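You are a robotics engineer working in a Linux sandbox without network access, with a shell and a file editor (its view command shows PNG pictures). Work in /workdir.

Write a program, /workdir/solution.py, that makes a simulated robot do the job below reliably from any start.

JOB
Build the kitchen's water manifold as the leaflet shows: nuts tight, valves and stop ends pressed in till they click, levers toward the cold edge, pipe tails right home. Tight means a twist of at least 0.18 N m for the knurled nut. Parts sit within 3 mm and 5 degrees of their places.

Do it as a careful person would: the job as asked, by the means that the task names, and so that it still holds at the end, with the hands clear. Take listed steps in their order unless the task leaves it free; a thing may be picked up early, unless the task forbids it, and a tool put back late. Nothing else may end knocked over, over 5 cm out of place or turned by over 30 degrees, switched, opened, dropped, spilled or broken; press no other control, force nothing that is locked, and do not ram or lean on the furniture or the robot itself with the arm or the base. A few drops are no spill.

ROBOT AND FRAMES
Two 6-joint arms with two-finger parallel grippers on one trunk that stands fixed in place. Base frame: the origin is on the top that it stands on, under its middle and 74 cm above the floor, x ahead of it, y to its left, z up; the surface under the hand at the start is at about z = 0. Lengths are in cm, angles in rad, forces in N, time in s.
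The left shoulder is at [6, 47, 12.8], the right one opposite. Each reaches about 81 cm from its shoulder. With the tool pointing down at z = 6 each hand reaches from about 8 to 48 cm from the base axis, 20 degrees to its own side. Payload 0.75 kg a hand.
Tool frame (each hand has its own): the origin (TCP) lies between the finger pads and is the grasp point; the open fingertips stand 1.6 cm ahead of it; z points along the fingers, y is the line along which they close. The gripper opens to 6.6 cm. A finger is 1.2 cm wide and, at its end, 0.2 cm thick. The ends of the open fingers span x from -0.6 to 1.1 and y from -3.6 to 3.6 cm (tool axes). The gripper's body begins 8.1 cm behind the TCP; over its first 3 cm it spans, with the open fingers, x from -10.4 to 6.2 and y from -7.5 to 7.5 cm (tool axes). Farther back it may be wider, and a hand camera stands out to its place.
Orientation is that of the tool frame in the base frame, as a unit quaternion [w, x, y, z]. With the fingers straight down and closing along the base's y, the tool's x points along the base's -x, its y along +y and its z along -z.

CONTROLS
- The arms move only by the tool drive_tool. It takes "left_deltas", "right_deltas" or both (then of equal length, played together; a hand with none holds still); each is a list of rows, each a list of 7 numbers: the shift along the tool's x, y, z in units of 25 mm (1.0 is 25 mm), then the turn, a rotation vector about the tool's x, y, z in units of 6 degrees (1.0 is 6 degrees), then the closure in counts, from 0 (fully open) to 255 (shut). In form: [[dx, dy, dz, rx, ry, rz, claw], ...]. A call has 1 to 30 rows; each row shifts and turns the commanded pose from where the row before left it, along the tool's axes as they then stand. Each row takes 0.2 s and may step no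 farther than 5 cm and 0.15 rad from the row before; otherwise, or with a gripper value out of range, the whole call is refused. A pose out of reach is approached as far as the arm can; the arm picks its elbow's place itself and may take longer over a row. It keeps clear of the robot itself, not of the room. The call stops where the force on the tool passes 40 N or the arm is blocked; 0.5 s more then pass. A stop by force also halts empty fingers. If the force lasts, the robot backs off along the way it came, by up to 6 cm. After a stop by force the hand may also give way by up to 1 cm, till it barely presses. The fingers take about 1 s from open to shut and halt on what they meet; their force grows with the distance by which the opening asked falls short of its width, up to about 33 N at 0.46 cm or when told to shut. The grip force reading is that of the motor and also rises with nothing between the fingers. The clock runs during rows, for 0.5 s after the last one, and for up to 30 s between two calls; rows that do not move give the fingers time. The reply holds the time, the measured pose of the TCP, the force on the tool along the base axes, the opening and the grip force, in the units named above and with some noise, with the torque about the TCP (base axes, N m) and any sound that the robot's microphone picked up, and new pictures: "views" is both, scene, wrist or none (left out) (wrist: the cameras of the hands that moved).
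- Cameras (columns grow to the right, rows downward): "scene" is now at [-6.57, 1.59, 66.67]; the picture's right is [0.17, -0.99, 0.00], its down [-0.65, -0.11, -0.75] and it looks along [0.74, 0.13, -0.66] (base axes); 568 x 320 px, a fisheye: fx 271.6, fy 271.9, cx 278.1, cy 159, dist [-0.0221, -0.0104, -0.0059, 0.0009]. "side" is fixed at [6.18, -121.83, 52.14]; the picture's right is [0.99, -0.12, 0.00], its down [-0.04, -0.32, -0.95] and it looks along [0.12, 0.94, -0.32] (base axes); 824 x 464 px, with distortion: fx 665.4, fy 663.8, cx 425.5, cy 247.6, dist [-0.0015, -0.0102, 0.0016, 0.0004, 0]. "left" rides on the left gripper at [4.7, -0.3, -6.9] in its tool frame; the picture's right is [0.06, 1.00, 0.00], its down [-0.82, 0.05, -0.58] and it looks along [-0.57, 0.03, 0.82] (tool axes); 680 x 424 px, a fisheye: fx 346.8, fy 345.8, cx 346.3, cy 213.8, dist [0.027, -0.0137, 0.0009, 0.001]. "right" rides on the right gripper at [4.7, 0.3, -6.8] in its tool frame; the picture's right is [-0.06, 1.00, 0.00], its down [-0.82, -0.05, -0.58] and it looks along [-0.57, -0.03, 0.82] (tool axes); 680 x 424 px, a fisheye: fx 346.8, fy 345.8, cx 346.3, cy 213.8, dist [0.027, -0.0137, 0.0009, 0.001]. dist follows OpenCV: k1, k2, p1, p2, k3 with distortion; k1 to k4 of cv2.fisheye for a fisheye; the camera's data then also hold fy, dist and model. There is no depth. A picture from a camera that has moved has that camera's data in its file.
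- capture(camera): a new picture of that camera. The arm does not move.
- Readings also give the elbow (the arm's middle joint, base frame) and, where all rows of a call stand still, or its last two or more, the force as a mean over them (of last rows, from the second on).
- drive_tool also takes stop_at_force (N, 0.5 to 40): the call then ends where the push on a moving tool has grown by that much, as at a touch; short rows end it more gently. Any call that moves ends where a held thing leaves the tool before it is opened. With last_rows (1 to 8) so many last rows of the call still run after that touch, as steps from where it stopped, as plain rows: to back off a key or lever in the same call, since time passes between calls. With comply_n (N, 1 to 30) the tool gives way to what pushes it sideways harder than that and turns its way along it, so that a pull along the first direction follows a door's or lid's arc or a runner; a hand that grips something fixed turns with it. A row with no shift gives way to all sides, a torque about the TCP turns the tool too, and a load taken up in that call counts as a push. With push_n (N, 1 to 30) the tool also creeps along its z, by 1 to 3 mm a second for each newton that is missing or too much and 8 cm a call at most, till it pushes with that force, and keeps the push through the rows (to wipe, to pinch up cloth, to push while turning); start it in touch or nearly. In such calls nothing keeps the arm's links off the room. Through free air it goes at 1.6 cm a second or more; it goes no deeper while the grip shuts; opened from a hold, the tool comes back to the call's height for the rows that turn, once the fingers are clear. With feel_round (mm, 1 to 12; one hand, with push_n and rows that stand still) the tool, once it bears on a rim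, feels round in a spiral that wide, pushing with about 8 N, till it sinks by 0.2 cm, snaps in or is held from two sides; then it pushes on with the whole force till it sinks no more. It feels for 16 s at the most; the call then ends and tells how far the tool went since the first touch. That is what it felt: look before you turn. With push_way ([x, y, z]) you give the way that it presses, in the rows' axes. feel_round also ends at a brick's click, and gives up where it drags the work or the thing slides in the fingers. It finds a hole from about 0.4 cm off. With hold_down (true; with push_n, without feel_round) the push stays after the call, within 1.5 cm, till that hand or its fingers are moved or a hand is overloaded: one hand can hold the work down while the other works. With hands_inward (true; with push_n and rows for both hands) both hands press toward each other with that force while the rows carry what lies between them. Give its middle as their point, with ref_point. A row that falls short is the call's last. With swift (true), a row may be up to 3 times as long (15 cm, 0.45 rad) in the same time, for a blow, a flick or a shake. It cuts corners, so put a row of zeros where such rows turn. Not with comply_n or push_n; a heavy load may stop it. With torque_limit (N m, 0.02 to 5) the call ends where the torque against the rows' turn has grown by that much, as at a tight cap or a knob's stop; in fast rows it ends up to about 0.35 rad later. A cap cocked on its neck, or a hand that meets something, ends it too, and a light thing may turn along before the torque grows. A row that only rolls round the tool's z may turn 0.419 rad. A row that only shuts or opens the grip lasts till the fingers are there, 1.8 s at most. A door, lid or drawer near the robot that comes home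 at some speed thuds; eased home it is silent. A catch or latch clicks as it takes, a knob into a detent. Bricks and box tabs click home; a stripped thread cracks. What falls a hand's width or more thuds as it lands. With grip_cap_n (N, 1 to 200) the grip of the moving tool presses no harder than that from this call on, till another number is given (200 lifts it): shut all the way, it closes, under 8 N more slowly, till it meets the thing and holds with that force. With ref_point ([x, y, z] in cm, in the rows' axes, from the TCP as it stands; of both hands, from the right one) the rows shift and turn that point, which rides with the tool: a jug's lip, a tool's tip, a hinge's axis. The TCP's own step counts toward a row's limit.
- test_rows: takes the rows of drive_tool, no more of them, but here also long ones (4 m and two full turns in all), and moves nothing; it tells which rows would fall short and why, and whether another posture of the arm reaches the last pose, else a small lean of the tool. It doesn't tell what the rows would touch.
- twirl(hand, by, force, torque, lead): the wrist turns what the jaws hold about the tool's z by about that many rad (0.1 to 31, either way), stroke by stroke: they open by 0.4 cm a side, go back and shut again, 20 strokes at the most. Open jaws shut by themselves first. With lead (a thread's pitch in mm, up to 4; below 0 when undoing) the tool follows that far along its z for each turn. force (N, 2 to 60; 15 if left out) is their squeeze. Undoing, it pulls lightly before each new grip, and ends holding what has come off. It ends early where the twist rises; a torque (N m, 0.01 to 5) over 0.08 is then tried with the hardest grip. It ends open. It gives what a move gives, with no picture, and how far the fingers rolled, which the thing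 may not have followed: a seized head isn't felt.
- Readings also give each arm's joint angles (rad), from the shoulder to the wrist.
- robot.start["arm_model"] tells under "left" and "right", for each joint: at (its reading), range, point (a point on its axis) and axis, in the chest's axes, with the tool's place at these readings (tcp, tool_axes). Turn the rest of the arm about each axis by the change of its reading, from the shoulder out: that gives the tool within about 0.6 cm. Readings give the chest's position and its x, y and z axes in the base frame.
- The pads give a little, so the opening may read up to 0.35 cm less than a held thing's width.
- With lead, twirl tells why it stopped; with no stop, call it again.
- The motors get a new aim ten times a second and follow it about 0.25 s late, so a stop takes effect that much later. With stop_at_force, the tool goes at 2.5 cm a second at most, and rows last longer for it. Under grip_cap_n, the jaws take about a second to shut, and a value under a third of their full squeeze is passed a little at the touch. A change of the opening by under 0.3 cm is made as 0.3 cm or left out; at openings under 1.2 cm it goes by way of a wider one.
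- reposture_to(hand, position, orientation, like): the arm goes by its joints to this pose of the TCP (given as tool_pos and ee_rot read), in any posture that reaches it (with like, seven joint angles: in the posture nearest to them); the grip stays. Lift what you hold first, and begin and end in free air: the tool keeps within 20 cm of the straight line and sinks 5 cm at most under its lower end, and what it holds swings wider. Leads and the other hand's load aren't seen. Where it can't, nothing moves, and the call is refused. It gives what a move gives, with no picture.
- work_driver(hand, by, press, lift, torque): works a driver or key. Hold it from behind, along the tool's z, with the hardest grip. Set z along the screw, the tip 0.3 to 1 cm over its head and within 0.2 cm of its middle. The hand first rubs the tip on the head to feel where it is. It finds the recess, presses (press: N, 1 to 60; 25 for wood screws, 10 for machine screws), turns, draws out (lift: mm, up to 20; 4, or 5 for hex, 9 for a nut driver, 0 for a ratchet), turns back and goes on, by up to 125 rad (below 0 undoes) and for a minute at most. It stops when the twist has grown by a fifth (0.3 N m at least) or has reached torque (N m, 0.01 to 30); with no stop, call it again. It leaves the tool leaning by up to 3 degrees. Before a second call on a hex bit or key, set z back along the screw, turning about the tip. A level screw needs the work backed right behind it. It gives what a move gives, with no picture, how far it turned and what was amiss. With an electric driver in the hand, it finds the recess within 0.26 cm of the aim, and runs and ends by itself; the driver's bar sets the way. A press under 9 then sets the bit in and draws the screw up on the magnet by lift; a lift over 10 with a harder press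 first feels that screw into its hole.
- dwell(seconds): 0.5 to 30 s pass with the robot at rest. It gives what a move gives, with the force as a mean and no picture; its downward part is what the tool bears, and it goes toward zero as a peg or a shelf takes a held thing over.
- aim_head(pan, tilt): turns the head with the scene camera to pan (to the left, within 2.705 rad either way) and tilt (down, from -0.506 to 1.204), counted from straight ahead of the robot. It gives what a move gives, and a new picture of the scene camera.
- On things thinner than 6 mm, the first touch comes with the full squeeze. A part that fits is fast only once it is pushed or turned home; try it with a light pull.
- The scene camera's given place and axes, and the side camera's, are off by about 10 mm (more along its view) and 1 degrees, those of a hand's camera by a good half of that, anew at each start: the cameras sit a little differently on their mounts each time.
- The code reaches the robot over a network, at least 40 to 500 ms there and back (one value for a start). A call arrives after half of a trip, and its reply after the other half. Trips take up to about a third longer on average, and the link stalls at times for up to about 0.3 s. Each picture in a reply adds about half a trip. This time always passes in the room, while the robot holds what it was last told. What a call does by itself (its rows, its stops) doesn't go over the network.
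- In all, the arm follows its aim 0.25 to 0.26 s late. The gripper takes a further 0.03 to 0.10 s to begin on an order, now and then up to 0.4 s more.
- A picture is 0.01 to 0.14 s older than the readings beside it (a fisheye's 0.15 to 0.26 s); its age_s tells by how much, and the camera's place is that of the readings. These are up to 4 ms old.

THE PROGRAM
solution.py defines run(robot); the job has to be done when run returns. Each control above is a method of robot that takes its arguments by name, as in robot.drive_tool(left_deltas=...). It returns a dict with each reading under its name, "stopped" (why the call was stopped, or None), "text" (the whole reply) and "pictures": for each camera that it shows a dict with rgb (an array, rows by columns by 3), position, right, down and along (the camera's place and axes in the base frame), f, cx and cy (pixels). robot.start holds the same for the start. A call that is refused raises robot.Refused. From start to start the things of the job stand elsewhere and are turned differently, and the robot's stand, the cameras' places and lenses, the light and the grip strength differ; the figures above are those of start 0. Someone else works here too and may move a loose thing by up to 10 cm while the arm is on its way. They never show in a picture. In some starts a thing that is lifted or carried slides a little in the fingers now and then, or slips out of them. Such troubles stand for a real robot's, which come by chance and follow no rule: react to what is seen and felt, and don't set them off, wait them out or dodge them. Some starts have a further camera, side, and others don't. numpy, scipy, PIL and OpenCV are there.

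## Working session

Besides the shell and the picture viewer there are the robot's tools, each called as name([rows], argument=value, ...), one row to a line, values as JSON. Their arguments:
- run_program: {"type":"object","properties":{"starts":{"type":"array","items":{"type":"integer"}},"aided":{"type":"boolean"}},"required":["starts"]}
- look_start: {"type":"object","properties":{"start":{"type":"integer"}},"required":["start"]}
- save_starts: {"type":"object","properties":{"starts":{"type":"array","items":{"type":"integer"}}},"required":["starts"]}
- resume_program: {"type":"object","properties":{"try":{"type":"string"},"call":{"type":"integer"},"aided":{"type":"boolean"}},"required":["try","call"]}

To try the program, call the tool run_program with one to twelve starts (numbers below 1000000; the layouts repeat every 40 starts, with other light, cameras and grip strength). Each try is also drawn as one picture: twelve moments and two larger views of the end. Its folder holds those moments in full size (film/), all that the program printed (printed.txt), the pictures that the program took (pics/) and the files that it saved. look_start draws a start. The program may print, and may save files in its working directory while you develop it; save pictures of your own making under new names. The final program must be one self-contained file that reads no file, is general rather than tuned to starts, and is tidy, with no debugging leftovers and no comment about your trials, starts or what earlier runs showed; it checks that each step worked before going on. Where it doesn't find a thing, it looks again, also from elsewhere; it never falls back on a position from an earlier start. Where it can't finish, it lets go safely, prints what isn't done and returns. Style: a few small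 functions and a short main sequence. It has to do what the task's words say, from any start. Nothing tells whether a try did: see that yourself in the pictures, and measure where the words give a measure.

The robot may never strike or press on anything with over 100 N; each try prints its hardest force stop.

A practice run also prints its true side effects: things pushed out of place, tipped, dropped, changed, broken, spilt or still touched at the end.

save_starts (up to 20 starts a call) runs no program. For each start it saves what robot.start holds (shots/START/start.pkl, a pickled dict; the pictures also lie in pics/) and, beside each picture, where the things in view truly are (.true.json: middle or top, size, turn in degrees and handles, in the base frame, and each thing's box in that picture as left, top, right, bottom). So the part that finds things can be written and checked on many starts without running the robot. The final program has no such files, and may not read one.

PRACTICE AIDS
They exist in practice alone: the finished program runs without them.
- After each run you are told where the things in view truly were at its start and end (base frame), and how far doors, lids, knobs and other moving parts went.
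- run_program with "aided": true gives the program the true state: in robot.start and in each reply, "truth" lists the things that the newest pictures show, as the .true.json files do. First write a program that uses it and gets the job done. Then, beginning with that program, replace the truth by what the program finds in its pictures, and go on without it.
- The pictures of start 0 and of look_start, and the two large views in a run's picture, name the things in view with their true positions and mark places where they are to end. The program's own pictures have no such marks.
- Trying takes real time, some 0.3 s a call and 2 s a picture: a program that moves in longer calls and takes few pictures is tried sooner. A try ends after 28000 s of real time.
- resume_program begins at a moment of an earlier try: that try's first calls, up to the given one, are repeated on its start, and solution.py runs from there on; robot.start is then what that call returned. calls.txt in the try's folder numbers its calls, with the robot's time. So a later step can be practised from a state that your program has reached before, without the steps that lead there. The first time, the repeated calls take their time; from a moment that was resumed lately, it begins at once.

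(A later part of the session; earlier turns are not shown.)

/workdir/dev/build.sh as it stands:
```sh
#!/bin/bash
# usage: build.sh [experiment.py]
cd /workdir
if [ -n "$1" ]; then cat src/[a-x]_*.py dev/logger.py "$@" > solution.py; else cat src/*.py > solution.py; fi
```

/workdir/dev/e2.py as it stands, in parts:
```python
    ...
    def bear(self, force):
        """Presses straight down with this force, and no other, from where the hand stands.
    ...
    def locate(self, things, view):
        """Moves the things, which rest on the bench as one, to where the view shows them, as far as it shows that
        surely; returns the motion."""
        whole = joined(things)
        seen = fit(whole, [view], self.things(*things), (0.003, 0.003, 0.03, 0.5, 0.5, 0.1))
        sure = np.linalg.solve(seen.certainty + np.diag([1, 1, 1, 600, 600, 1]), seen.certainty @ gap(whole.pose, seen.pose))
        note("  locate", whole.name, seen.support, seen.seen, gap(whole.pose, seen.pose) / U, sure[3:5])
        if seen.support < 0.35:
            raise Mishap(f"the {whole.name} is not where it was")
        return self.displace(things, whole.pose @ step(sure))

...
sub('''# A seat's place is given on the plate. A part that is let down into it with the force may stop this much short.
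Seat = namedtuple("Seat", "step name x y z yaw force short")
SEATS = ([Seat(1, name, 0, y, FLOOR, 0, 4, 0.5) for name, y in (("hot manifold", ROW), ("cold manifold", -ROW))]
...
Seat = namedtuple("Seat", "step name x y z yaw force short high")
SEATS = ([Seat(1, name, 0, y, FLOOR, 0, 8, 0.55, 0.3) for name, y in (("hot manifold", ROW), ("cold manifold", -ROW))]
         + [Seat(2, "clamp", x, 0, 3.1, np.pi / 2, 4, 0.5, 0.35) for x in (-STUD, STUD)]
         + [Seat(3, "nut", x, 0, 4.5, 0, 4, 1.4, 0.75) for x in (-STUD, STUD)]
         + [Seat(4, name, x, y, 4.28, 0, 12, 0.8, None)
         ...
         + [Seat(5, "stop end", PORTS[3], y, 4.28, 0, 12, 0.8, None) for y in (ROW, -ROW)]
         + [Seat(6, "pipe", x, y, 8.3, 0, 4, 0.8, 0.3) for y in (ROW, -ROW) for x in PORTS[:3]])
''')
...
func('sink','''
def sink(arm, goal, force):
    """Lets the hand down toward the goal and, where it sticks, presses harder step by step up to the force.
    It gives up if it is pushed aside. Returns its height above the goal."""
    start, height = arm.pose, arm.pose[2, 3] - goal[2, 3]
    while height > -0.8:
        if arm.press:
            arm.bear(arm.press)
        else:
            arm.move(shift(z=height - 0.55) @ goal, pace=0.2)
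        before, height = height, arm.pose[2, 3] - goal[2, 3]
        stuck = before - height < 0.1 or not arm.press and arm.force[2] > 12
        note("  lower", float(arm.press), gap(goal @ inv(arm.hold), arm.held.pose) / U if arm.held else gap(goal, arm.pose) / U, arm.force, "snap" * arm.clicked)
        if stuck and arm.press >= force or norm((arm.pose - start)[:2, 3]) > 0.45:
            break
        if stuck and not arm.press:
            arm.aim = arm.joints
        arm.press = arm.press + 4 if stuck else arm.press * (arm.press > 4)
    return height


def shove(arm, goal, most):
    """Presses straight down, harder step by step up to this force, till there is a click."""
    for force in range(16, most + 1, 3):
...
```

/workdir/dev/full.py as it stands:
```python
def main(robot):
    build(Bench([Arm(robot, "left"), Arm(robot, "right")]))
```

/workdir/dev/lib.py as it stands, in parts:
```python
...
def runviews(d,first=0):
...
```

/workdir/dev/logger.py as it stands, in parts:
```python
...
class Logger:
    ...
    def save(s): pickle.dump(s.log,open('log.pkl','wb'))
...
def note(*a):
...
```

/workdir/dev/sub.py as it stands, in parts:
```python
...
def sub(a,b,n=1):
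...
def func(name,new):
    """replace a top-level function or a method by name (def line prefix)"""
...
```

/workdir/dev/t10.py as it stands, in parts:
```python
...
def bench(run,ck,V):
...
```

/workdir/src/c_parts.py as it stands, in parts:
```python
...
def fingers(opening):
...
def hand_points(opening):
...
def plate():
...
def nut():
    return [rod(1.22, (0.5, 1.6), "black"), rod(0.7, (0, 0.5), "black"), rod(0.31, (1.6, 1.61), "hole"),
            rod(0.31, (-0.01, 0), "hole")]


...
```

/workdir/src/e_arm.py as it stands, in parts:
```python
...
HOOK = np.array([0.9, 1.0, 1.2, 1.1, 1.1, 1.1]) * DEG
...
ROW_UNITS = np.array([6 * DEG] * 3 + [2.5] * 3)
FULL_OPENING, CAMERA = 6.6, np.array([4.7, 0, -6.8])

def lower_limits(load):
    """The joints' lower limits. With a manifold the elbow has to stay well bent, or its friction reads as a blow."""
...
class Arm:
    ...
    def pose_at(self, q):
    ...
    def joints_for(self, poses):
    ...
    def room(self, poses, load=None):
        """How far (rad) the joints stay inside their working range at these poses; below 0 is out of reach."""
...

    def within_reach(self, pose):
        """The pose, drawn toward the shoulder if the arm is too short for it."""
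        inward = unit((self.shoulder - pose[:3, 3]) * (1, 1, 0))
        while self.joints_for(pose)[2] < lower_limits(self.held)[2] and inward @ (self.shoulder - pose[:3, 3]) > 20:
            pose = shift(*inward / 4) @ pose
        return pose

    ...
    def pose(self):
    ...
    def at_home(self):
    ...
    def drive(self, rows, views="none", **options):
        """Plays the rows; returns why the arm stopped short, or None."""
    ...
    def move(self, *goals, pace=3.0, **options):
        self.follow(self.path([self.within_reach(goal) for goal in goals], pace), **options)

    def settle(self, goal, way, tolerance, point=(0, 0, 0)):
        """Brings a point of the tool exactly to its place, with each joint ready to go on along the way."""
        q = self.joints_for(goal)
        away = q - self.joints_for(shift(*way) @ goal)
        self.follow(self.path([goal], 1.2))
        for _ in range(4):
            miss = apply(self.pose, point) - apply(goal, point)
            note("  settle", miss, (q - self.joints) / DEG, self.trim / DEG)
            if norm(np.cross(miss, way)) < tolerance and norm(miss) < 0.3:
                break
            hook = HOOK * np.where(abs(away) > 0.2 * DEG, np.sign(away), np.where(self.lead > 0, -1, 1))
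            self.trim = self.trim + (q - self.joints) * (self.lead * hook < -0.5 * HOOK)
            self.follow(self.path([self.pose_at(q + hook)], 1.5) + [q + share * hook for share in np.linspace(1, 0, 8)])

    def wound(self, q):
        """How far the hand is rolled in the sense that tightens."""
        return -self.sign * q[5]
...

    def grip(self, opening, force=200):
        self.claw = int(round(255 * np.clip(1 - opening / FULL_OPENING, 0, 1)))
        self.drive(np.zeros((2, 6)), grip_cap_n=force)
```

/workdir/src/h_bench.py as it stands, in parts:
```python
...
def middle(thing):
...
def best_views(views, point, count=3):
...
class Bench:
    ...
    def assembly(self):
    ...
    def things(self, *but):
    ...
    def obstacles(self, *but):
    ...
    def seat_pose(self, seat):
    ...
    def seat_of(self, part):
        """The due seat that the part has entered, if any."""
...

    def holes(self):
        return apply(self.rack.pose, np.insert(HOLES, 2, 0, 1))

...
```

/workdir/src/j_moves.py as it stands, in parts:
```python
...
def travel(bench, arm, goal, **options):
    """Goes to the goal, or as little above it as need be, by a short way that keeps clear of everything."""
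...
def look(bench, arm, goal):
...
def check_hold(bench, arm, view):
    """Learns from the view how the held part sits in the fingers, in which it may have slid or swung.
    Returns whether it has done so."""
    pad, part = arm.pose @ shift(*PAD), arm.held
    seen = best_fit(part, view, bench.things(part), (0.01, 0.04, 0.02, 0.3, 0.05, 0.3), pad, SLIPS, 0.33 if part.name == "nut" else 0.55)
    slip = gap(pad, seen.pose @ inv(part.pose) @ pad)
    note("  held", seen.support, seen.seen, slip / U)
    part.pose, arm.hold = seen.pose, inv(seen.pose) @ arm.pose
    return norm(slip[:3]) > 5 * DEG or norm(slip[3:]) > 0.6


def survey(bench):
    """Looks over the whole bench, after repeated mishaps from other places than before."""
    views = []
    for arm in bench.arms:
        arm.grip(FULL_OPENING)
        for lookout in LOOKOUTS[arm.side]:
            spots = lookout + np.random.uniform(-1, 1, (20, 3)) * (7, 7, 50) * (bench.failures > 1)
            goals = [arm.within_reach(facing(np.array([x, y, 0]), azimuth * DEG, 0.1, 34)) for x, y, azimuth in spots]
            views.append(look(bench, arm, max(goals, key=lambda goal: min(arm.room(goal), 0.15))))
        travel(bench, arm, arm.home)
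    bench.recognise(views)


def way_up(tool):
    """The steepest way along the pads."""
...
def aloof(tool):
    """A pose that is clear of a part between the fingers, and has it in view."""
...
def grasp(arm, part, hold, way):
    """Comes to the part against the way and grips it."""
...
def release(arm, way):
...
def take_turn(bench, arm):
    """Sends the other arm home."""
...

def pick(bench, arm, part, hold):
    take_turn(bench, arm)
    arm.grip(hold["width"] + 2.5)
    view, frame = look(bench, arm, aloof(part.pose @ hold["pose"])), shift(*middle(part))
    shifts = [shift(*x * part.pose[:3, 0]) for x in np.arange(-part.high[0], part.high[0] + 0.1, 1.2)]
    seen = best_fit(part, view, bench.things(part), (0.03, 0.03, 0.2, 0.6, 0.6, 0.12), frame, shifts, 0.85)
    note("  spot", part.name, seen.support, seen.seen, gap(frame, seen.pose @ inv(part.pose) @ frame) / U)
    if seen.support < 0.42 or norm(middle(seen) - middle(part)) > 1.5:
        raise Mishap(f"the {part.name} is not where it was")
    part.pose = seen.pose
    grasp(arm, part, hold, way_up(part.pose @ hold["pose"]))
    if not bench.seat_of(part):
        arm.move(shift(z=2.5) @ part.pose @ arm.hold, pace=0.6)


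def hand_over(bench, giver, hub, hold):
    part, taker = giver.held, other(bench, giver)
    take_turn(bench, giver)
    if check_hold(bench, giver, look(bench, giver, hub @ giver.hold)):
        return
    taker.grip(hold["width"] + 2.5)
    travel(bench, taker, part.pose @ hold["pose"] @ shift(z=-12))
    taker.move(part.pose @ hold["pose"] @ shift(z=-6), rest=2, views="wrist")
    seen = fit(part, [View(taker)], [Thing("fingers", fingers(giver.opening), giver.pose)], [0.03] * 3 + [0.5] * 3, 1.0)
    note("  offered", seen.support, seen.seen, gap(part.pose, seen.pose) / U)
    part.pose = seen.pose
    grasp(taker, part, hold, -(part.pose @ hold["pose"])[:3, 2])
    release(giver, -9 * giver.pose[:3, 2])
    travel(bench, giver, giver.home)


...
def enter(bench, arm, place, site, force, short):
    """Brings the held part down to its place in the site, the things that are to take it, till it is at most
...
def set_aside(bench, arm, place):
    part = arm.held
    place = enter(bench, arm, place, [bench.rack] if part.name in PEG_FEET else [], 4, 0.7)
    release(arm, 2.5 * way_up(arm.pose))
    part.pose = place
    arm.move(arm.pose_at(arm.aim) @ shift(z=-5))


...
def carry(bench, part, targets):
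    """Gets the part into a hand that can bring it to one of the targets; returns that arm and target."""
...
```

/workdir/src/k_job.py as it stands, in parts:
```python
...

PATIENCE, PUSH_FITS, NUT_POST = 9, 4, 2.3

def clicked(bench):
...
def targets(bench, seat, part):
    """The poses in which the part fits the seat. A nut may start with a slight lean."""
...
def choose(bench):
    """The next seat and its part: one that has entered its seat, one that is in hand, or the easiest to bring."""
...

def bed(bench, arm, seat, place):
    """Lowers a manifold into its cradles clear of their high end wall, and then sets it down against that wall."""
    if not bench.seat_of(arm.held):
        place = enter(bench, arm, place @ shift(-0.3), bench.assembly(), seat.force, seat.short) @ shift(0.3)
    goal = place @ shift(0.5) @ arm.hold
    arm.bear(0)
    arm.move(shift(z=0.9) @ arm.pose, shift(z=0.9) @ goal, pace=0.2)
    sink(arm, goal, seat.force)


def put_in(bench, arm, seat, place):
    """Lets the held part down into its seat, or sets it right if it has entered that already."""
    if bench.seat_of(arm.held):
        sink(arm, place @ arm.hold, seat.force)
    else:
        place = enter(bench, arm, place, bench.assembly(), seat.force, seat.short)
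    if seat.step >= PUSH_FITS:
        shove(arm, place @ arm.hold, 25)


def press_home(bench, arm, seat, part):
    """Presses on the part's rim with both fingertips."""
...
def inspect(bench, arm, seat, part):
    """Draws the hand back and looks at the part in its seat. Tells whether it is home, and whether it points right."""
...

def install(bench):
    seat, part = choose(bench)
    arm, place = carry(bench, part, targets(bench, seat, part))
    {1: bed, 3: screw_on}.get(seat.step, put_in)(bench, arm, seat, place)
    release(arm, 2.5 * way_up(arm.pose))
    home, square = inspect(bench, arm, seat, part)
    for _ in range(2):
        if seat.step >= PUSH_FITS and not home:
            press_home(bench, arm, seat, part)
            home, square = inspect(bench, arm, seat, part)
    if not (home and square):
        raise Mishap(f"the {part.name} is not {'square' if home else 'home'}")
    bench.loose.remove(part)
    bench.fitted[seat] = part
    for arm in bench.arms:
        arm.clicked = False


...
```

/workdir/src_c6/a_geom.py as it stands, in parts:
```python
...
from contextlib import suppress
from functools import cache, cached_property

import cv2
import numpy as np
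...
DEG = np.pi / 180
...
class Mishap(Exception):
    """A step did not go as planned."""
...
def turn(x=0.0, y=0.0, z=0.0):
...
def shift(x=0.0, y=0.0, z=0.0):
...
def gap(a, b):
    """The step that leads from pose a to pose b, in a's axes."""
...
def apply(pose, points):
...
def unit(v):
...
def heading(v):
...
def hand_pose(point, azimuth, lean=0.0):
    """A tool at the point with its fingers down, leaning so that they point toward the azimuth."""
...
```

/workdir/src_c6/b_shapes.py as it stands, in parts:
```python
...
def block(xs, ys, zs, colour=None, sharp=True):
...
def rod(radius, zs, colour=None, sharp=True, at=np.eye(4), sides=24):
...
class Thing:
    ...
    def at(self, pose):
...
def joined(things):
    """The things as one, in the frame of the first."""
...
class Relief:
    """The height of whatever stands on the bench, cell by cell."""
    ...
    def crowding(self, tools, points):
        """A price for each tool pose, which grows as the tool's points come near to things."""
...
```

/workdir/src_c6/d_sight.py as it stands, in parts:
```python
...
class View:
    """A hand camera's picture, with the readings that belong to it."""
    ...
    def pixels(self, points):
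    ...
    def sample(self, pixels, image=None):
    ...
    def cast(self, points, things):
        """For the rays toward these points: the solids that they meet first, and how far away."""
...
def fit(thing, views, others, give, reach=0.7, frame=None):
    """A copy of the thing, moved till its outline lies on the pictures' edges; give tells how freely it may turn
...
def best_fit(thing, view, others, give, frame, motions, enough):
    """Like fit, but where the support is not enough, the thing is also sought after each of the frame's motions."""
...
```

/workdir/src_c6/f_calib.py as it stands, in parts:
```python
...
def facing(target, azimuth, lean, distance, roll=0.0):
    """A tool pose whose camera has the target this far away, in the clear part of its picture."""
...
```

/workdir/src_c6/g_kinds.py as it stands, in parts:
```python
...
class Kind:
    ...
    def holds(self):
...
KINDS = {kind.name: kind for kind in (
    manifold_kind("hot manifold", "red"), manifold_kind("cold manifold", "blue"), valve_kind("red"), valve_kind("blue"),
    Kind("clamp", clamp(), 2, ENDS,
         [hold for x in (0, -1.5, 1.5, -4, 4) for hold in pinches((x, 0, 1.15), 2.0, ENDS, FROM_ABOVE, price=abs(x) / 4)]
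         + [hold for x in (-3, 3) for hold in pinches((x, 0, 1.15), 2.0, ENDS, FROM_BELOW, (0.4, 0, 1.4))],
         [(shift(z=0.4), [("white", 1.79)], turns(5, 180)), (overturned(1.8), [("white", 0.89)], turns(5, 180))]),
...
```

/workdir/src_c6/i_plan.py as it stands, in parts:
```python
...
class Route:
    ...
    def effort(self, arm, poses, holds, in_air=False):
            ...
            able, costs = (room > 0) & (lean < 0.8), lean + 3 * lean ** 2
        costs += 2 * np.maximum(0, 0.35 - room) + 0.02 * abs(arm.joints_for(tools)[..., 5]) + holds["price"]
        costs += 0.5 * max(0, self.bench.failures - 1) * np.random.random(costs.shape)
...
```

View /workdir/out/a.png

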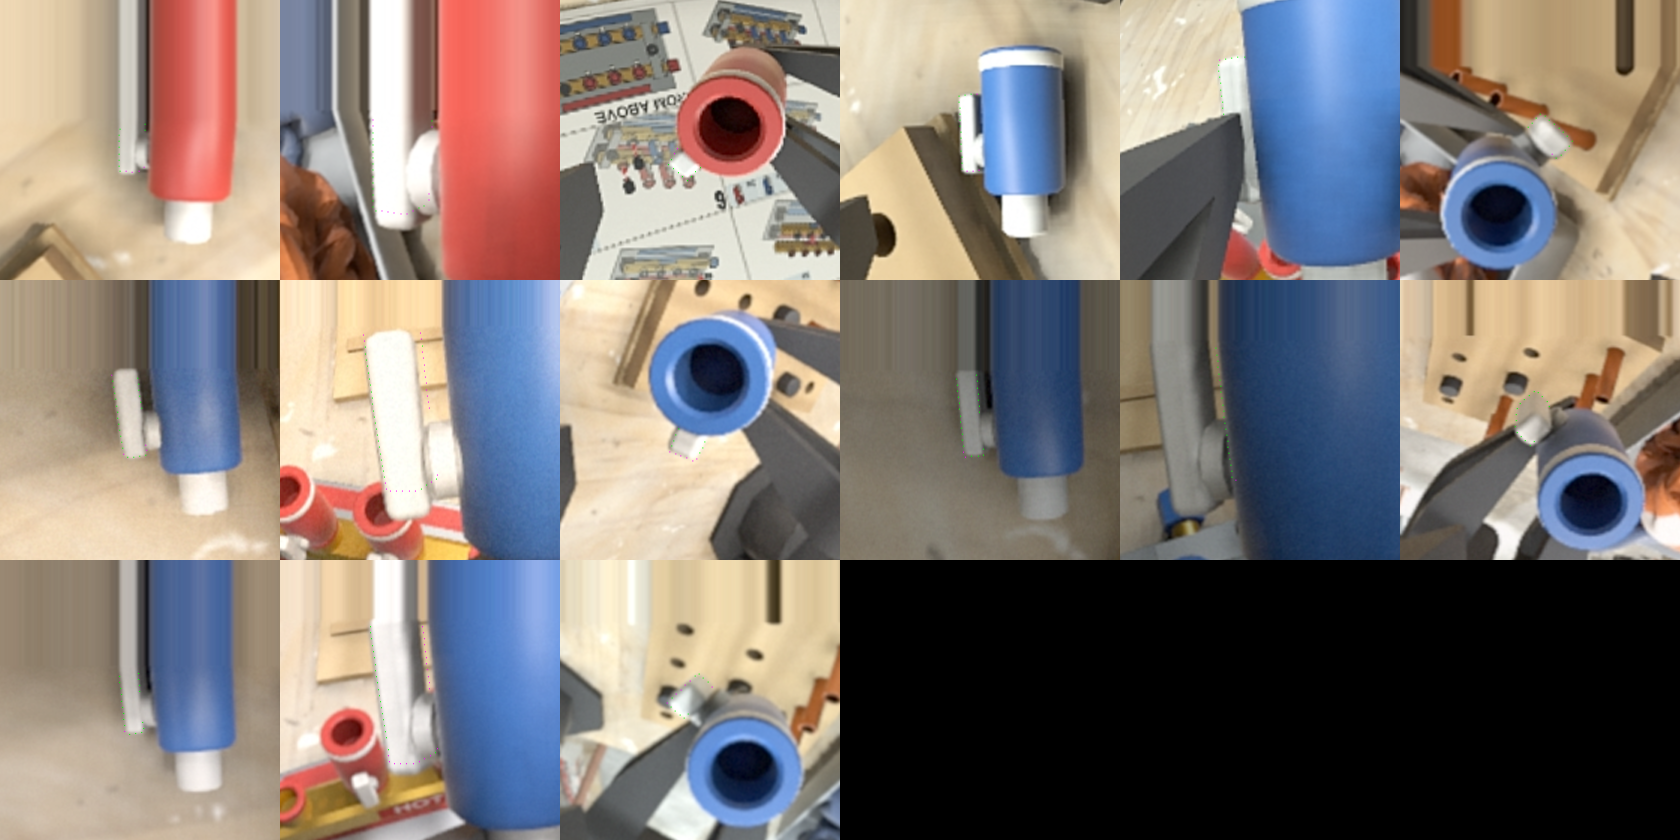

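```bash
cd /workdir/dev; cat > t26.py <<'E'
from t10 import *
run,ck=sys.argv[1],int(sys.argv[2]); V,cal,log=runviews(run,0); B=bench(run,ck,V); ims=[]
nuts=[t for t in B.fitted.values() if t.name=='nut']; C=[]
for t in nuts:
    p=middle(t)
    for v in V:
        if v.call<int(sys.argv[3]): continue
        px=v.pixels(p[None,None]); d=p-v.pose[:3,3]
        if v.sample(px,v.clear)[0,0]>.9 and v.cast(apply(t.pose,[(0,0,.3)]),B.things(t))[1][0]>norm(d)-1.5 and norm(d)<22: C.append((unit(d)[2],v,t))
C.sort(key=lambda c:-c[0])
for z,v,t in C[:8]:
    print(v.call,np.arccos(-z)/DEG,t.pose[:3,3])
    c=v.pixels(middle(t)); w=int(6*v.picture['f']/norm(middle(t)-v.pose[:3,3]))
    im=(255*(v.rgb[:,:,::-1]/255)**.5).astype(np.uint8); ims.append(cv2.resize(cv2.getRectSubPix(im,(w,w),(float(c[0]),float(c[1]))),(340,340),interpolation=cv2.INTER_CUBIC))
save(ims,4)
E
python t26.py 027_start45 1660 911
```

```text
960 48.40631751785362 [33.71  0.84  5.  ]
970 47.7370745069274 [33.71  0.84  5.  ]
1105 41.052118623878144 [13.25  8.05  5.  ]
1496 40.70188105814748 [33.71  0.84  5.  ]
1093 40.30671264306512 [13.25  8.05  5.  ]
1431 40.15712387116532 [33.71  0.84  5.  ]
1083 40.072568712094075 [13.25  8.05  5.  ]
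958 39.21490061522001 [33.71  0.84  5.  ]
```

View /workdir/out/a.png

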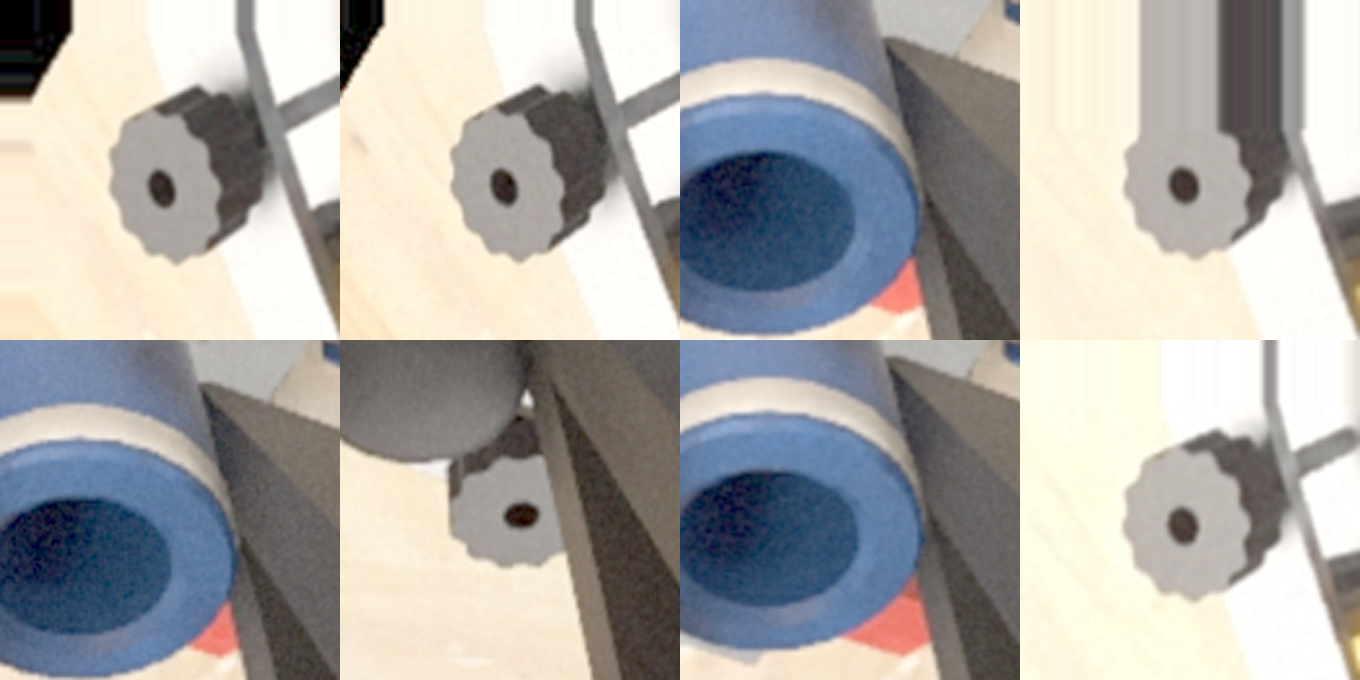

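```bash
cd /workdir/dev; python - <<'E'
from t10 import *
for run,ck in ('027_start45',677),('027_start42',323),('027_start69',None):
    L=[l.split() for l in open(f'/workdir/runs/{run}/notes.txt')]
    sp=[int(w[0]) for w in L if w[1:3]==['spot','nut']]
    V,cal,log=runviews(run,0); D={v.call:v for v in V}
    for s in sp:
        ck=max(int(w[0]) for w in L if w[1]=='checkpoint' and int(w[0])<s); B=bench(run,ck,V); v=D[s]
        t=min((t for t in B.loose if t.name=='nut'),key=lambda t:norm(middle(t)-v.tool[:3,3]))
        vs=[v]+best_views([w for w in V if 25<w.call<62],middle(t),3)
        f=fit(t,vs,B.things(t),(.01,.01,.1,.5,.5,.5),frame=shift(*middle(t)))
        top=Thing('top',[rod(1.22,(1.55,1.6),'black'),rod(.31,(1.6,1.61),'hole')],f.pose)
        print(run,s,t.pose[:3,3],f.pose[:3,3],round(f.support,2),f.pose[2,2])
E
```

```text
027_start45 680 [42.43 20.83  0.83] [42.49 20.8   0.76] 0.8 0.9999844349777999
027_start45 790 [41.38 29.63  0.84] [41.39 29.62  0.83] 0.82 0.9997921412432913
027_start42 326 [39.49 32.99  0.72] [39.46 33.    0.79] 0.63 0.9999676693704123
027_start42 454 [39.85 25.55  0.72] [39.83 25.57  0.78] 0.54 0.9999166944230107
027_start69 239 [45.41 22.13  0.68] [45.43 22.18  0.74] 0.83 0.9999545239534284
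027_start69 352 [40.46 32.53  0.68] [40.47 32.57  0.74] 0.85 0.9998706861094621
027_start69 377 [40.46 32.53  0.68] [40.45 32.55  0.72] 0.79 0.9998922237844304
```

```bash
cd /workdir/dev; python t21.py 027_start42 58 39.5 29 1 6 1 460 26
```

```text
(no output)
```

View /workdir/out/a.png

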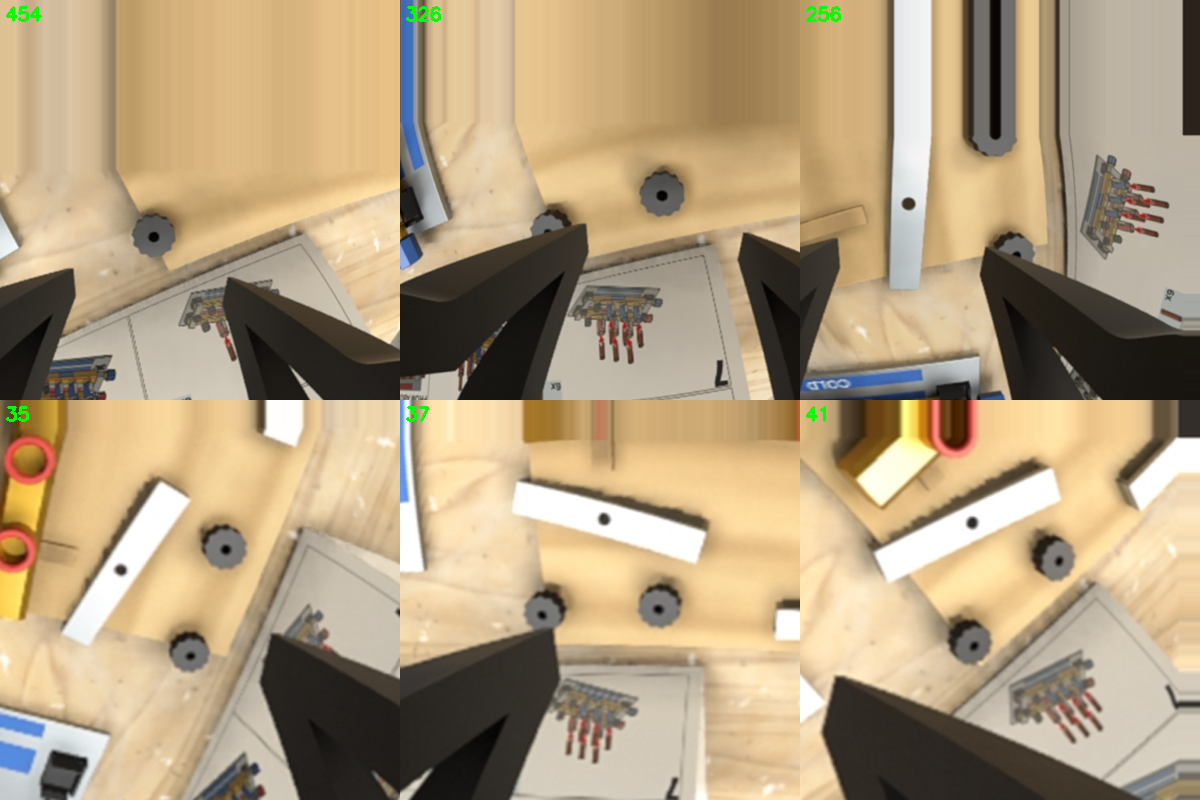

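```bash
cd /workdir/dev; cat > t27.py <<'E'
from t10 import *
for run,ck,first in ('027_start45',1660,911),('027_start69',None,490):
    ck=ck or max(int(f.split('ck')[-1][:-4]) for f in glob.glob(f'/workdir/runs/{run}/ck*'))
    V,cal,log=runviews(run,0); B=bench(run,ck,V)
    for t in [t for t in B.fitted.values() if t.name=='nut']:
        out=[]
        for v in V:
            p=middle(t); d=p-v.pose[:3,3]
            if v.call<first or norm(d)>24 or v.sample(v.pixels(p[None,None]),v.clear)[0,0]<.9: continue
            things=[x for x in B.assembly() if x.name in('plate','clamp') or 'manifold' in x.name]
            w=fit(joined(things),[v],[t],(.003,.003,.03,.5,.5,.1)); M=w.pose@inv(B.plate.pose)
            s=fit(t.at(M@t.pose),[v],[w],(.001,.001,.001,.5,.5,.5),.5)
            if s.support>.6 and s.seen>30:
                eye=apply(inv(w.pose),v.pose[:3,3]); top=apply(inv(w.pose)@s.pose,(0,0,1.6)); out.append((v.call,eye,top))
        A=np.zeros((3,3));b=np.zeros(3)
        for c,e,p in out:
            u=unit(p-e); P=np.eye(3)-np.outer(u,u); A+=P; b+=P@p
        print(run,len(out),'tri',np.linalg.solve(A,b),'cond',np.linalg.eigvalsh(A)/len(out),'single',np.mean([p for _,_,p in out],0),'angles',[int(np.arccos(unit(e-p)[2])/DEG) for _,e,p in out])
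E
python t27.py
```

```text
027_start45 19 tri [-10.85   0.03   6.08] cond [0.04 0.97 0.99] single [-10.7   -0.11   6.44] angles [20, 34, 23, 31, 30, 30, 35, 34, 35, 34, 34, 35, 33, 34, 23, 19, 26, 41, 42]
027_start45 18 tri [10.82  0.02  6.08] cond [0.06 0.96 0.98] single [10.62 -0.03  6.37] angles [39, 49, 48, 38, 37, 36, 37, 37, 28, 32, 30, 37, 22, 40, 27, 42, 35, 35]
027_start69 19 tri [-10.81  -0.05   6.05] cond [0.05 0.96 1.  ] single [-10.64  -0.07   6.3 ] angles [26, 34, 28, 35, 46, 46, 44, 34, 33, 33, 35, 36, 20, 22, 44, 34, 25, 26, 26]
027_start69 11 tri [10.81 -0.08  6.12] cond [0.15 0.85 0.99] single [10.83 -0.21  6.45] angles [42, 20, 15, 16, 50, 37, 28, 28, 28, 29, 28]
```

```bash
cd /workdir; rm -rf src_c7; cp -r src src_c7; cat dev/sub.py; cat > dev/e3.py <<'E'
from sub import *
sub('rod(1.22, (0.5, 1.6), "black")','rod(1.245, (0.5, 1.6), "black")')
sub('Seat(3, "nut", x, 0, 4.5, 0, 4, 1.4, 0.75)','Seat(3, "nut", x, 0, 4.5, 0, 7, 1.4, 0.6)')
sub('FLOOR, 0, 8, 0.55, 0.3)','FLOOR, 0, 6, 0.55, 0.3)')
sub('np.pi / 2, 4, 0.5, 0.35)','np.pi / 2, 7, 0.5, 0.35)')
sub('Seat(6, "pipe", x, y, 8.3, 0, 4, 0.8, 0.3)','Seat(6, "pipe", x, y, 8.3, 0, 7, 0.8, 0.3)')
sub('else [], 4, 0.7)','else [], 7, 0.7)')
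func('valve','''LEVER = [block((-0.35, 0.35), (-2.35, -1.8), (2.15, 4.75), "white"), block((-0.35, 0.35), (-1.8, -1.2), (2.5, 3.3), "white", False)]


def valve(colour):
    return [rod(0.75, (0, 1.5), "white"), rod(1.27, (1.5, 5.4), colour), rod(1.32, (5.4, 5.85), "white"),
            rod(1.27, (5.85, 6), colour), rod(0.79, (6, 6.01), "hole"), *LEVER]
''')
func('best_fit','''def best_fit(thing, view, others, give, frame, motions=(), enough=0):
    """The better of a wide and a narrow fit. Where its support is not enough, the thing is also sought after each
    of the frame's motions."""
    def attempt(motion, reach=0.7):
        return fit(thing.at(frame @ motion @ inv(frame) @ thing.pose), [view], others, give, reach, frame)

    near = max((attempt(np.eye(4), reach) for reach in (0.7, 0.25)), key=lambda seen: seen.support)
    far = max(map(attempt, motions), key=lambda seen: seen.support) if near.support < enough else near
    return far if far.support > near.support + 0.08 and far.seen > near.seen / 2 else near


def lever_turn(part, view, others):
    """The turn about its axis that brings a valve's lever to where the view surely shows it; else no turn."""
    if LEVER[0] not in part.solids or abs(unit(part.pose[:3, 3] - view.pose[:3, 3]) @ part.pose[:3, 0]) > 0.7:
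        return np.eye(4)
    body, offers = Thing("body", part.solids[:-len(LEVER)], part.pose), [(0.3, 0)]
    for angle in np.arange(-45, 46, 9) * DEG:
        seen = fit(Thing("lever", LEVER, part.pose @ turn(z=angle)), [view], [body, *others],
                   (0.001, 0.001, 0.15, 0.02, 0.02, 0.02), 0.35)
        angle = gap(part.pose, seen.pose)[2]
        offers.append((seen.support - 0.15 * abs(angle), angle))
    note("  lever", max(offers)[0], max(offers)[1] / DEG)
    return turn(z=max(offers)[1])
''')
sub('''        seen = fit(whole, [view], self.things(*things), (0.003, 0.003, 0.03, 0.5, 0.5, 0.1))''',
    '''        seen = best_fit(whole, view, self.things(*things), (0.003, 0.003, 0.03, 0.5, 0.5, 0.1), whole.pose)''')
# arm
sub('''FULL_OPENING, CAMERA =''','''OVERREACH, MOST_TRIM = 0.07, 2 * DEG
FULL_OPENING, CAMERA =''')
sub('''    def within_reach(self, pose):''','''    def within_reach(self, pose, slack=0.0):''')
sub('''        while self.joints_for(pose)[2] < lower_limits(self.held)[2] and inward @ (self.shoulder - pose[:3, 3]) > 20:''',
    '''        least = lower_limits(self.held)[2] - slack
        while self.joints_for(pose)[2] < least and inward @ (self.shoulder - pose[:3, 3]) > 20:''')
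sub('[self.within_reach(goal) for goal in goals]','[self.within_reach(goal, OVERREACH) for goal in goals]')
sub('''        q = self.joints_for(goal)
        away =''','''        if self.room(goal, self.held) < -OVERREACH:
            raise Mishap(f"the {self.side} arm does not reach its place")
        q = self.joints_for(goal)
        away =''')
sub('''self.trim = self.trim + (q - self.joints) * (self.lead * hook < -0.5 * HOOK)''',
    '''self.trim = np.clip(self.trim + (q - self.joints) * (self.lead * hook < -0.5 * HOOK), -MOST_TRIM, MOST_TRIM)''')
sub('''for share in np.linspace(1, 0, 8)])
''','''for share in np.linspace(1, 0, 8)])
        if norm(apply(self.pose, point) - apply(goal, point)) > 0.8:
            raise Mishap(f"the {self.side} arm does not get to its place")
''')
func('facing','''def facing(target, azimuth, lean, distance, roll=0.0, slant=0.34):
    """A tool pose whose camera sees the target this far away, and by the slant off the fingers' direction."""
    pose = hand_pose((0, 0, 0), azimuth, lean) @ turn(x=roll)
    return shift(*(target - apply(pose, CAMERA + distance * np.array([-np.sin(slant), 0, np.cos(slant)])))) @ pose
''')
sub('''        costs += 2 * np.maximum(0, 0.35 - room) + 0.02 * abs(arm.joints_for(tools)[..., 5]) + holds["price"]''',
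    '''        costs += np.interp(room, (0, 0.15, 0.35), (1.6, 0.4, 0)) + 0.02 * abs(arm.joints_for(tools)[..., 5]) + holds["price"]''')
# moves
sub('''    note("  held", seen.support, seen.seen, slip / U)
    part.pose, arm.hold = seen.pose, inv(seen.pose) @ arm.pose''','''    note("  held", seen.support, seen.seen, slip / U)
    part.pose = seen.pose @ lever_turn(seen, view, bench.things(part))
    arm.hold = inv(part.pose) @ arm.pose''')
func('pick','''def pick(bench, arm, part, hold):
    """Grips the part and lifts it, unless it is one that is screwed or pushed in and has entered its seat."""
    take_turn(bench, arm)
    arm.grip(hold["width"] + 2.5)
    view, frame = look(bench, arm, aloof(part.pose @ hold["pose"])), shift(*middle(part))
    shifts = [shift(*x * part.pose[:3, 0]) for x in np.arange(-part.high[0], part.high[0] + 0.1, 1.2)]
    seat = bench.seat_of(part)
    seen = best_fit(part, view, bench.things(part), (0.03, 0.03, 0.01 if seat else 0.2, 0.6, 0.6, 0.12), frame, shifts, 0.85)
    note("  spot", part.name, seen.support, seen.seen, gap(frame, seen.pose @ inv(part.pose) @ frame) / U)
    if seen.support < 0.42 or norm(middle(seen) - middle(part)) > 1.5:
        raise Mishap(f"the {part.name} is not where it was")
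    part.pose = seen.pose if seat else seen.pose @ lever_turn(seen, view, bench.things(part))
    grasp(arm, part, hold, way_up(part.pose @ hold["pose"]))
    if not seat or seat.step < NUTS:
        arm.move(shift(z=2.5) @ part.pose @ arm.hold, pace=0.6)
''')
sub('''    seen = fit(part, [View(taker)], [Thing("fingers", fingers(giver.opening), giver.pose)], [0.03] * 3 + [0.5] * 3, 1.0)
    note("  offered", seen.support, seen.seen, gap(part.pose, seen.pose) / U)
    part.pose = seen.pose
''','''    view, others = View(taker), [Thing("fingers", fingers(giver.opening), giver.pose)]
    seen = fit(part, [view], others, [0.03] * 3 + [0.5] * 3, 1.0)
    note("  offered", seen.support, seen.seen, gap(part.pose, seen.pose) / U)
    part.pose = seen.pose @ lever_turn(seen, view, others)
''')
func('sink','''def sink(arm, goal, force):
    """Lets the hand down toward the goal till it sticks and bears this force, or is pushed aside. It goes by steps
    and, once it meets resistance, by pressing. Returns its height above the goal."""
    start, height, stride = arm.pose, arm.pose[2, 3] - goal[2, 3], 0.55
    while height > -0.8 and norm((arm.pose - start)[:2, 3]) < 0.45 and arm.press <= force + 10:
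        if arm.press:
            arm.bear(arm.press)
        else:
            arm.move(shift(z=height - stride) @ goal, pace=0.2)
        before, height = height, arm.pose[2, 3] - goal[2, 3]
        stuck = before - height < 0.1
        note("  lower", float(arm.press), gap(goal @ inv(arm.hold), arm.held.pose) / U if arm.held else gap(goal, arm.pose) / U, arm.force, "snap" * arm.clicked)
        if stuck and arm.force[2] > force:
            break
        if arm.press:
            arm.press += 4 * stuck
        elif arm.force[2] > (7 if stuck else 12) or stride > 1.2:
            arm.aim, arm.press = arm.joints, 8
        else:
            stride += 0.25 * stuck
    return height
''')
sub('''def survey(bench):''','''def from_cold_edge(bench, valve):
    """A view of a seated valve in which its lever shows against its body."""
    ahead = heading(bench.plate.pose[:, 1])
    ways = np.array(list(product((0, -0.35, 0.35), (0, -0.25, 0.25), (0, 0.25, 0.5))))
    goals = np.array([facing(middle(valve), ahead + swing, 0.15 - back, 17, roll, 0.34 + back) for swing, roll, back in ways])
    prices = abs(ways).sum(1) + Relief(bench.obstacles()).crowding(goals, hand_points(FULL_OPENING))
    prices = np.array([prices + 10 * np.maximum(0, 0.15 - arm.room(goals)) + 0.3 * arm.at_home() for arm in bench.arms])
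    side, way = np.unravel_index(prices.argmin(), prices.shape)
    note("  cold edge", side, ways[way], prices.min())
    take_turn(bench, bench.arms[side])
    travel(bench, bench.arms[side], goals[way])
    bench.arms[side].grip(FULL_OPENING, views="wrist")
    return View(bench.arms[side])


def survey(bench):''')
sub('''    def grip(self, opening, force=200):
        self.claw = int(round(255 * np.clip(1 - opening / FULL_OPENING, 0, 1)))
        self.drive(np.zeros((2, 6)), grip_cap_n=force)''','''    def grip(self, opening, views="none"):
        self.claw = int(round(255 * np.clip(1 - opening / FULL_OPENING, 0, 1)))
        self.drive(np.zeros((2, 6)), views)''')
sub('from functools import cache, cached_property\n','from functools import cache, cached_property\nfrom itertools import product\n')
# job
sub('PATIENCE, PUSH_FITS, NUT_POST = 9, 4, 2.3','PATIENCE, NUT_POST = 9, 2.3')
sub('''Seat = namedtuple(''','''NUTS, PUSH_FITS = 3, 4
Seat = namedtuple(''')
func('bed','''def bed(bench, arm, seat, place):
    """Lowers a manifold into its cradles clear of their high end wall, and then slides it up to that wall."""
    goal = enter(bench, arm, place @ shift(-0.3), bench.assembly(), seat.force, seat.short) @ shift(0.5) @ arm.hold
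    arm.bear(0)
    arm.move(shift(z=arm.pose[2, 3] - goal[2, 3]) @ goal, pace=0.2)
    sink(arm, goal, seat.force)
''')
sub('shove(arm, place @ arm.hold, 25)','shove(arm, place @ arm.hold, 31)')
func('inspect','''def inspect(bench, seat, part, view):
    """Finds how the part sits in its seat; returns how far it is off its place."""
    bench.locate([*bench.assembly(), part], view)
    seen = best_fit(part, view, bench.things(part), (0.02, 0.02, 0.03, 0.5, 0.5, 0.3), part.pose)
    if seen.support < 0.35 or not bench.seat_of(seen):
        raise Mishap(f"the {part.name} is not in its seat")
    part.pose = seen.pose @ lever_turn(seen, view, bench.things(part))
    miss = gap(bench.seat_pose(seat), part.pose)
    note("RESULT", *seat[1:4], seen.support, seen.seen, miss / U)
    return miss


def is_home(bench, arm, seat, part):
    """Draws the hand back from the part that it has let go, and tells whether that is right down in its seat."""
    place = bench.seat_pose(seat)
    part.pose = shift(z=np.clip(part.pose[2, 3] - place[2, 3], 0, 1)) @ place
    arm.move(arm.pose_at(arm.aim) @ shift(z=-6.5), rest=2, views="wrist")
    miss = inspect(bench, seat, part, View(arm))
    return miss[5] < seat.high if seat.high else clicked(bench)


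def is_square(bench, seat, part):
    if "valve" in part.name:
        inspect(bench, seat, part, from_cold_edge(bench, part))
    return abs(gap(bench.seat_pose(seat), part.pose)[2]) < 3 * DEG or len(KINDS[part.name].symmetry) > 2


def seat_part(bench, seat, part):
    arm, place = carry(bench, part, targets(bench, seat, part))
    {1: bed, NUTS: screw_on}.get(seat.step, put_in)(bench, arm, seat, place)
    release(arm, 2.5 * way_up(arm.pose))
    for presses in range(3):
        if is_home(bench, arm, seat, part):
            return
        if seat.step < PUSH_FITS or presses == 2:
            raise Mishap(f"the {part.name} is not home")
        press_home(bench, arm, seat, part)
''')
func('install','''def install(bench):
    seat, part = choose(bench)
    for _ in range(3):
        seat_part(bench, seat, part)
        if is_square(bench, seat, part):
            return bench.accept(seat, part)
    raise Mishap(f"the {part.name} is not square")
''')
sub('''    def holes(self):''','''    def accept(self, seat, part):
        self.loose.remove(part)
        self.fitted[seat] = part
        for arm in self.arms:
            arm.clicked = False

    def holes(self):''')
E
cd dev; python e3.py; cd ..; dev/build.sh dev/full.py; python -c "import solution"; cat dev/plan40.py
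```

```text
import glob
def sub(a,b,n=1):
    fs=[f for f in glob.glob('/workdir/src/*.py') if a in open(f).read()]
    assert len(fs)==1,(fs,a)
    s=open(fs[0]).read(); assert n==0 or s.count(a)==1,(s.count(a),a); open(fs[0],'w').write(s.replace(a,b))
def func(name,new):
    """replace a top-level function or a method by name (def line prefix)"""
    import re
    hits=[]
    for f in glob.glob('/workdir/src/*.py'):
        s=open(f).read()
        for m in re.finditer(r'^( *)def %s\('%name,s,re.M): hits.append((f,s,m))
    assert len(hits)==1,(name,len(hits))
    f,s,m=hits[0]; ind=len(m.group(1))
    e=re.compile(r'\n+(?= {0,%d}[^ \n])|\n+\Z'%ind).search(s,m.end())
    open(f,'w').write(s[:m.start()]+new.strip('\n')+s[e.start():] if new.strip() else s[:m.start()]+s[e.end():])
from lib import *
import time
NAMES={'hot manifold':'hot manifold','cold manifold':'cold manifold','pipe tail':'pipe','bridge clamp':'clamp','red stem valve':'red valve','blue stem valve':'blue valve','stop end':'stop end'}
def world(s):
    st=load(s); T={}
    for f in glob.glob(f'/workdir/shots/{s}/pics/*.true.json'):
        d=json.load(open(f))
        for t in (d['things'] if isinstance(d,dict) else d): T[(t['name'],tuple(t['centre']))]=t
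    T=list(T.values()); arms=[Arm(Fake(st),k) for k in ('left','right')]
    p=[t for t in T if 'plate' in t['name']][0]
    B=Bench(arms); B.plate=Thing('plate',plate(),shift(*p['centre'][:2])@turn(z=p['yaw']*DEG))
    pipes=[t['centre'] for t in T if t['name']=='pipe tail']; R=shift(max(c[0] for c in pipes)-6.4,max(c[1] for c in pipes)-10.8)
    B.rack=Thing('rack',rack(),R); B.fixtures.append(Thing('b',TRAY_AND_LEAFLET,R))
    def add(n,P): B.loose.append(Thing(n,KINDS[n].solids,P))
    for t in T:
        n=NAMES.get(t['name']); c=np.array(t['centre']); Y=turn(z=t['yaw']*DEG)
        if n and 'manifold' in n: add(n,shift(*c)@Y@shift(1.62,0,-2.15))
        if n=='clamp': add(n,shift(*c)@Y@turn(x=np.pi*(t['tilt']>90))@shift(z=-.7))
        if n and 'valve' in n and t['tilt']>45: 
            th=Thing(n,KINDS[n].solids,np.eye(4)); P=Y@turn(z=LY)@lying(1.3,6,ROLL*DEG); add(n,shift(*(c-apply(P,(0,-.5,3)))[:2])@P)
    for k in range(6): add('pipe',R@shift(*[(0,-5.4),(0,-10.8),(6.4,10.8),(6.4,5.4),(6.4,0),(6.4,-5.4)][k],.8))
    add('stop end',R@shift(-6.4,-5.4,1.2)); add('stop end',R@shift(0,0,1.2))
    for n,spots in (('red valve',[(-6.4,10.8),(-6.4,5.4),(-6.4,0)]),('blue valve',[(0,10.8),(0,5.4),(-6.4,-10.8)])):
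        for x,y in spots[:B.missing(n)]: add(n,R@shift(x,y,1.2)@turn(z=-np.pi/2))
    for x,y in (14.5,59),(14.5,56): add('nut',R@shift(x,y,.8))
    return B
LY=np.pi/2; ROLL=25
import lib; lib.note=lambda *a:None
if __name__=='__main__':
  for s in map(int,sys.argv[1:]):
    B=world(s); t0=time.time(); out=[]
    while seats:=B.due_seats():
        try: seat,part=choose(B)
        except Mishap: seat=seats[0]; part=[p for p in B.loose if p.name==seat.name][0]
        T=targets(B,seat,part); tag=''
        for _ in range(6):
            cost,*plan=Route(B,part,T).plan()
            if cost==np.inf: tag+='FAIL'; break
            arm,hold,place,taken=plan; tag+='%s%s'%('' if tag else '%.1f'%cost,arm.side[0]); arm.held,arm.hold,arm.width=part,hold['pose'],hold['width']
            if taken is not None: o=other(B,arm); arm.held=None; o.held,o.hold,o.width=part,taken['pose'],taken['width']; tag+='H'
            elif norm(place[:3,3]-T[0,:3,3])>.1: arm.held=None; part.pose=place; tag+='S'
            else: tag+='%.0f'%(np.arccos(-(place@hold['pose'])[2,2]-1e-9)/DEG); arm.held=None; break
        for a in B.arms: a.held=None
        part.pose=B.seat_pose(seat); B.loose.remove(part); B.fitted[seat]=part
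        if len(tag)>5 or float(tag[:3] if tag[0]!='F' else 9)>.6 or seat.name=='nut' and tag[-1]!='0': out.append(seat.name[:3]+':'+tag)
    print(s,'%.0fs'%(time.time()-t0),' '.join(out),flush=True)
```

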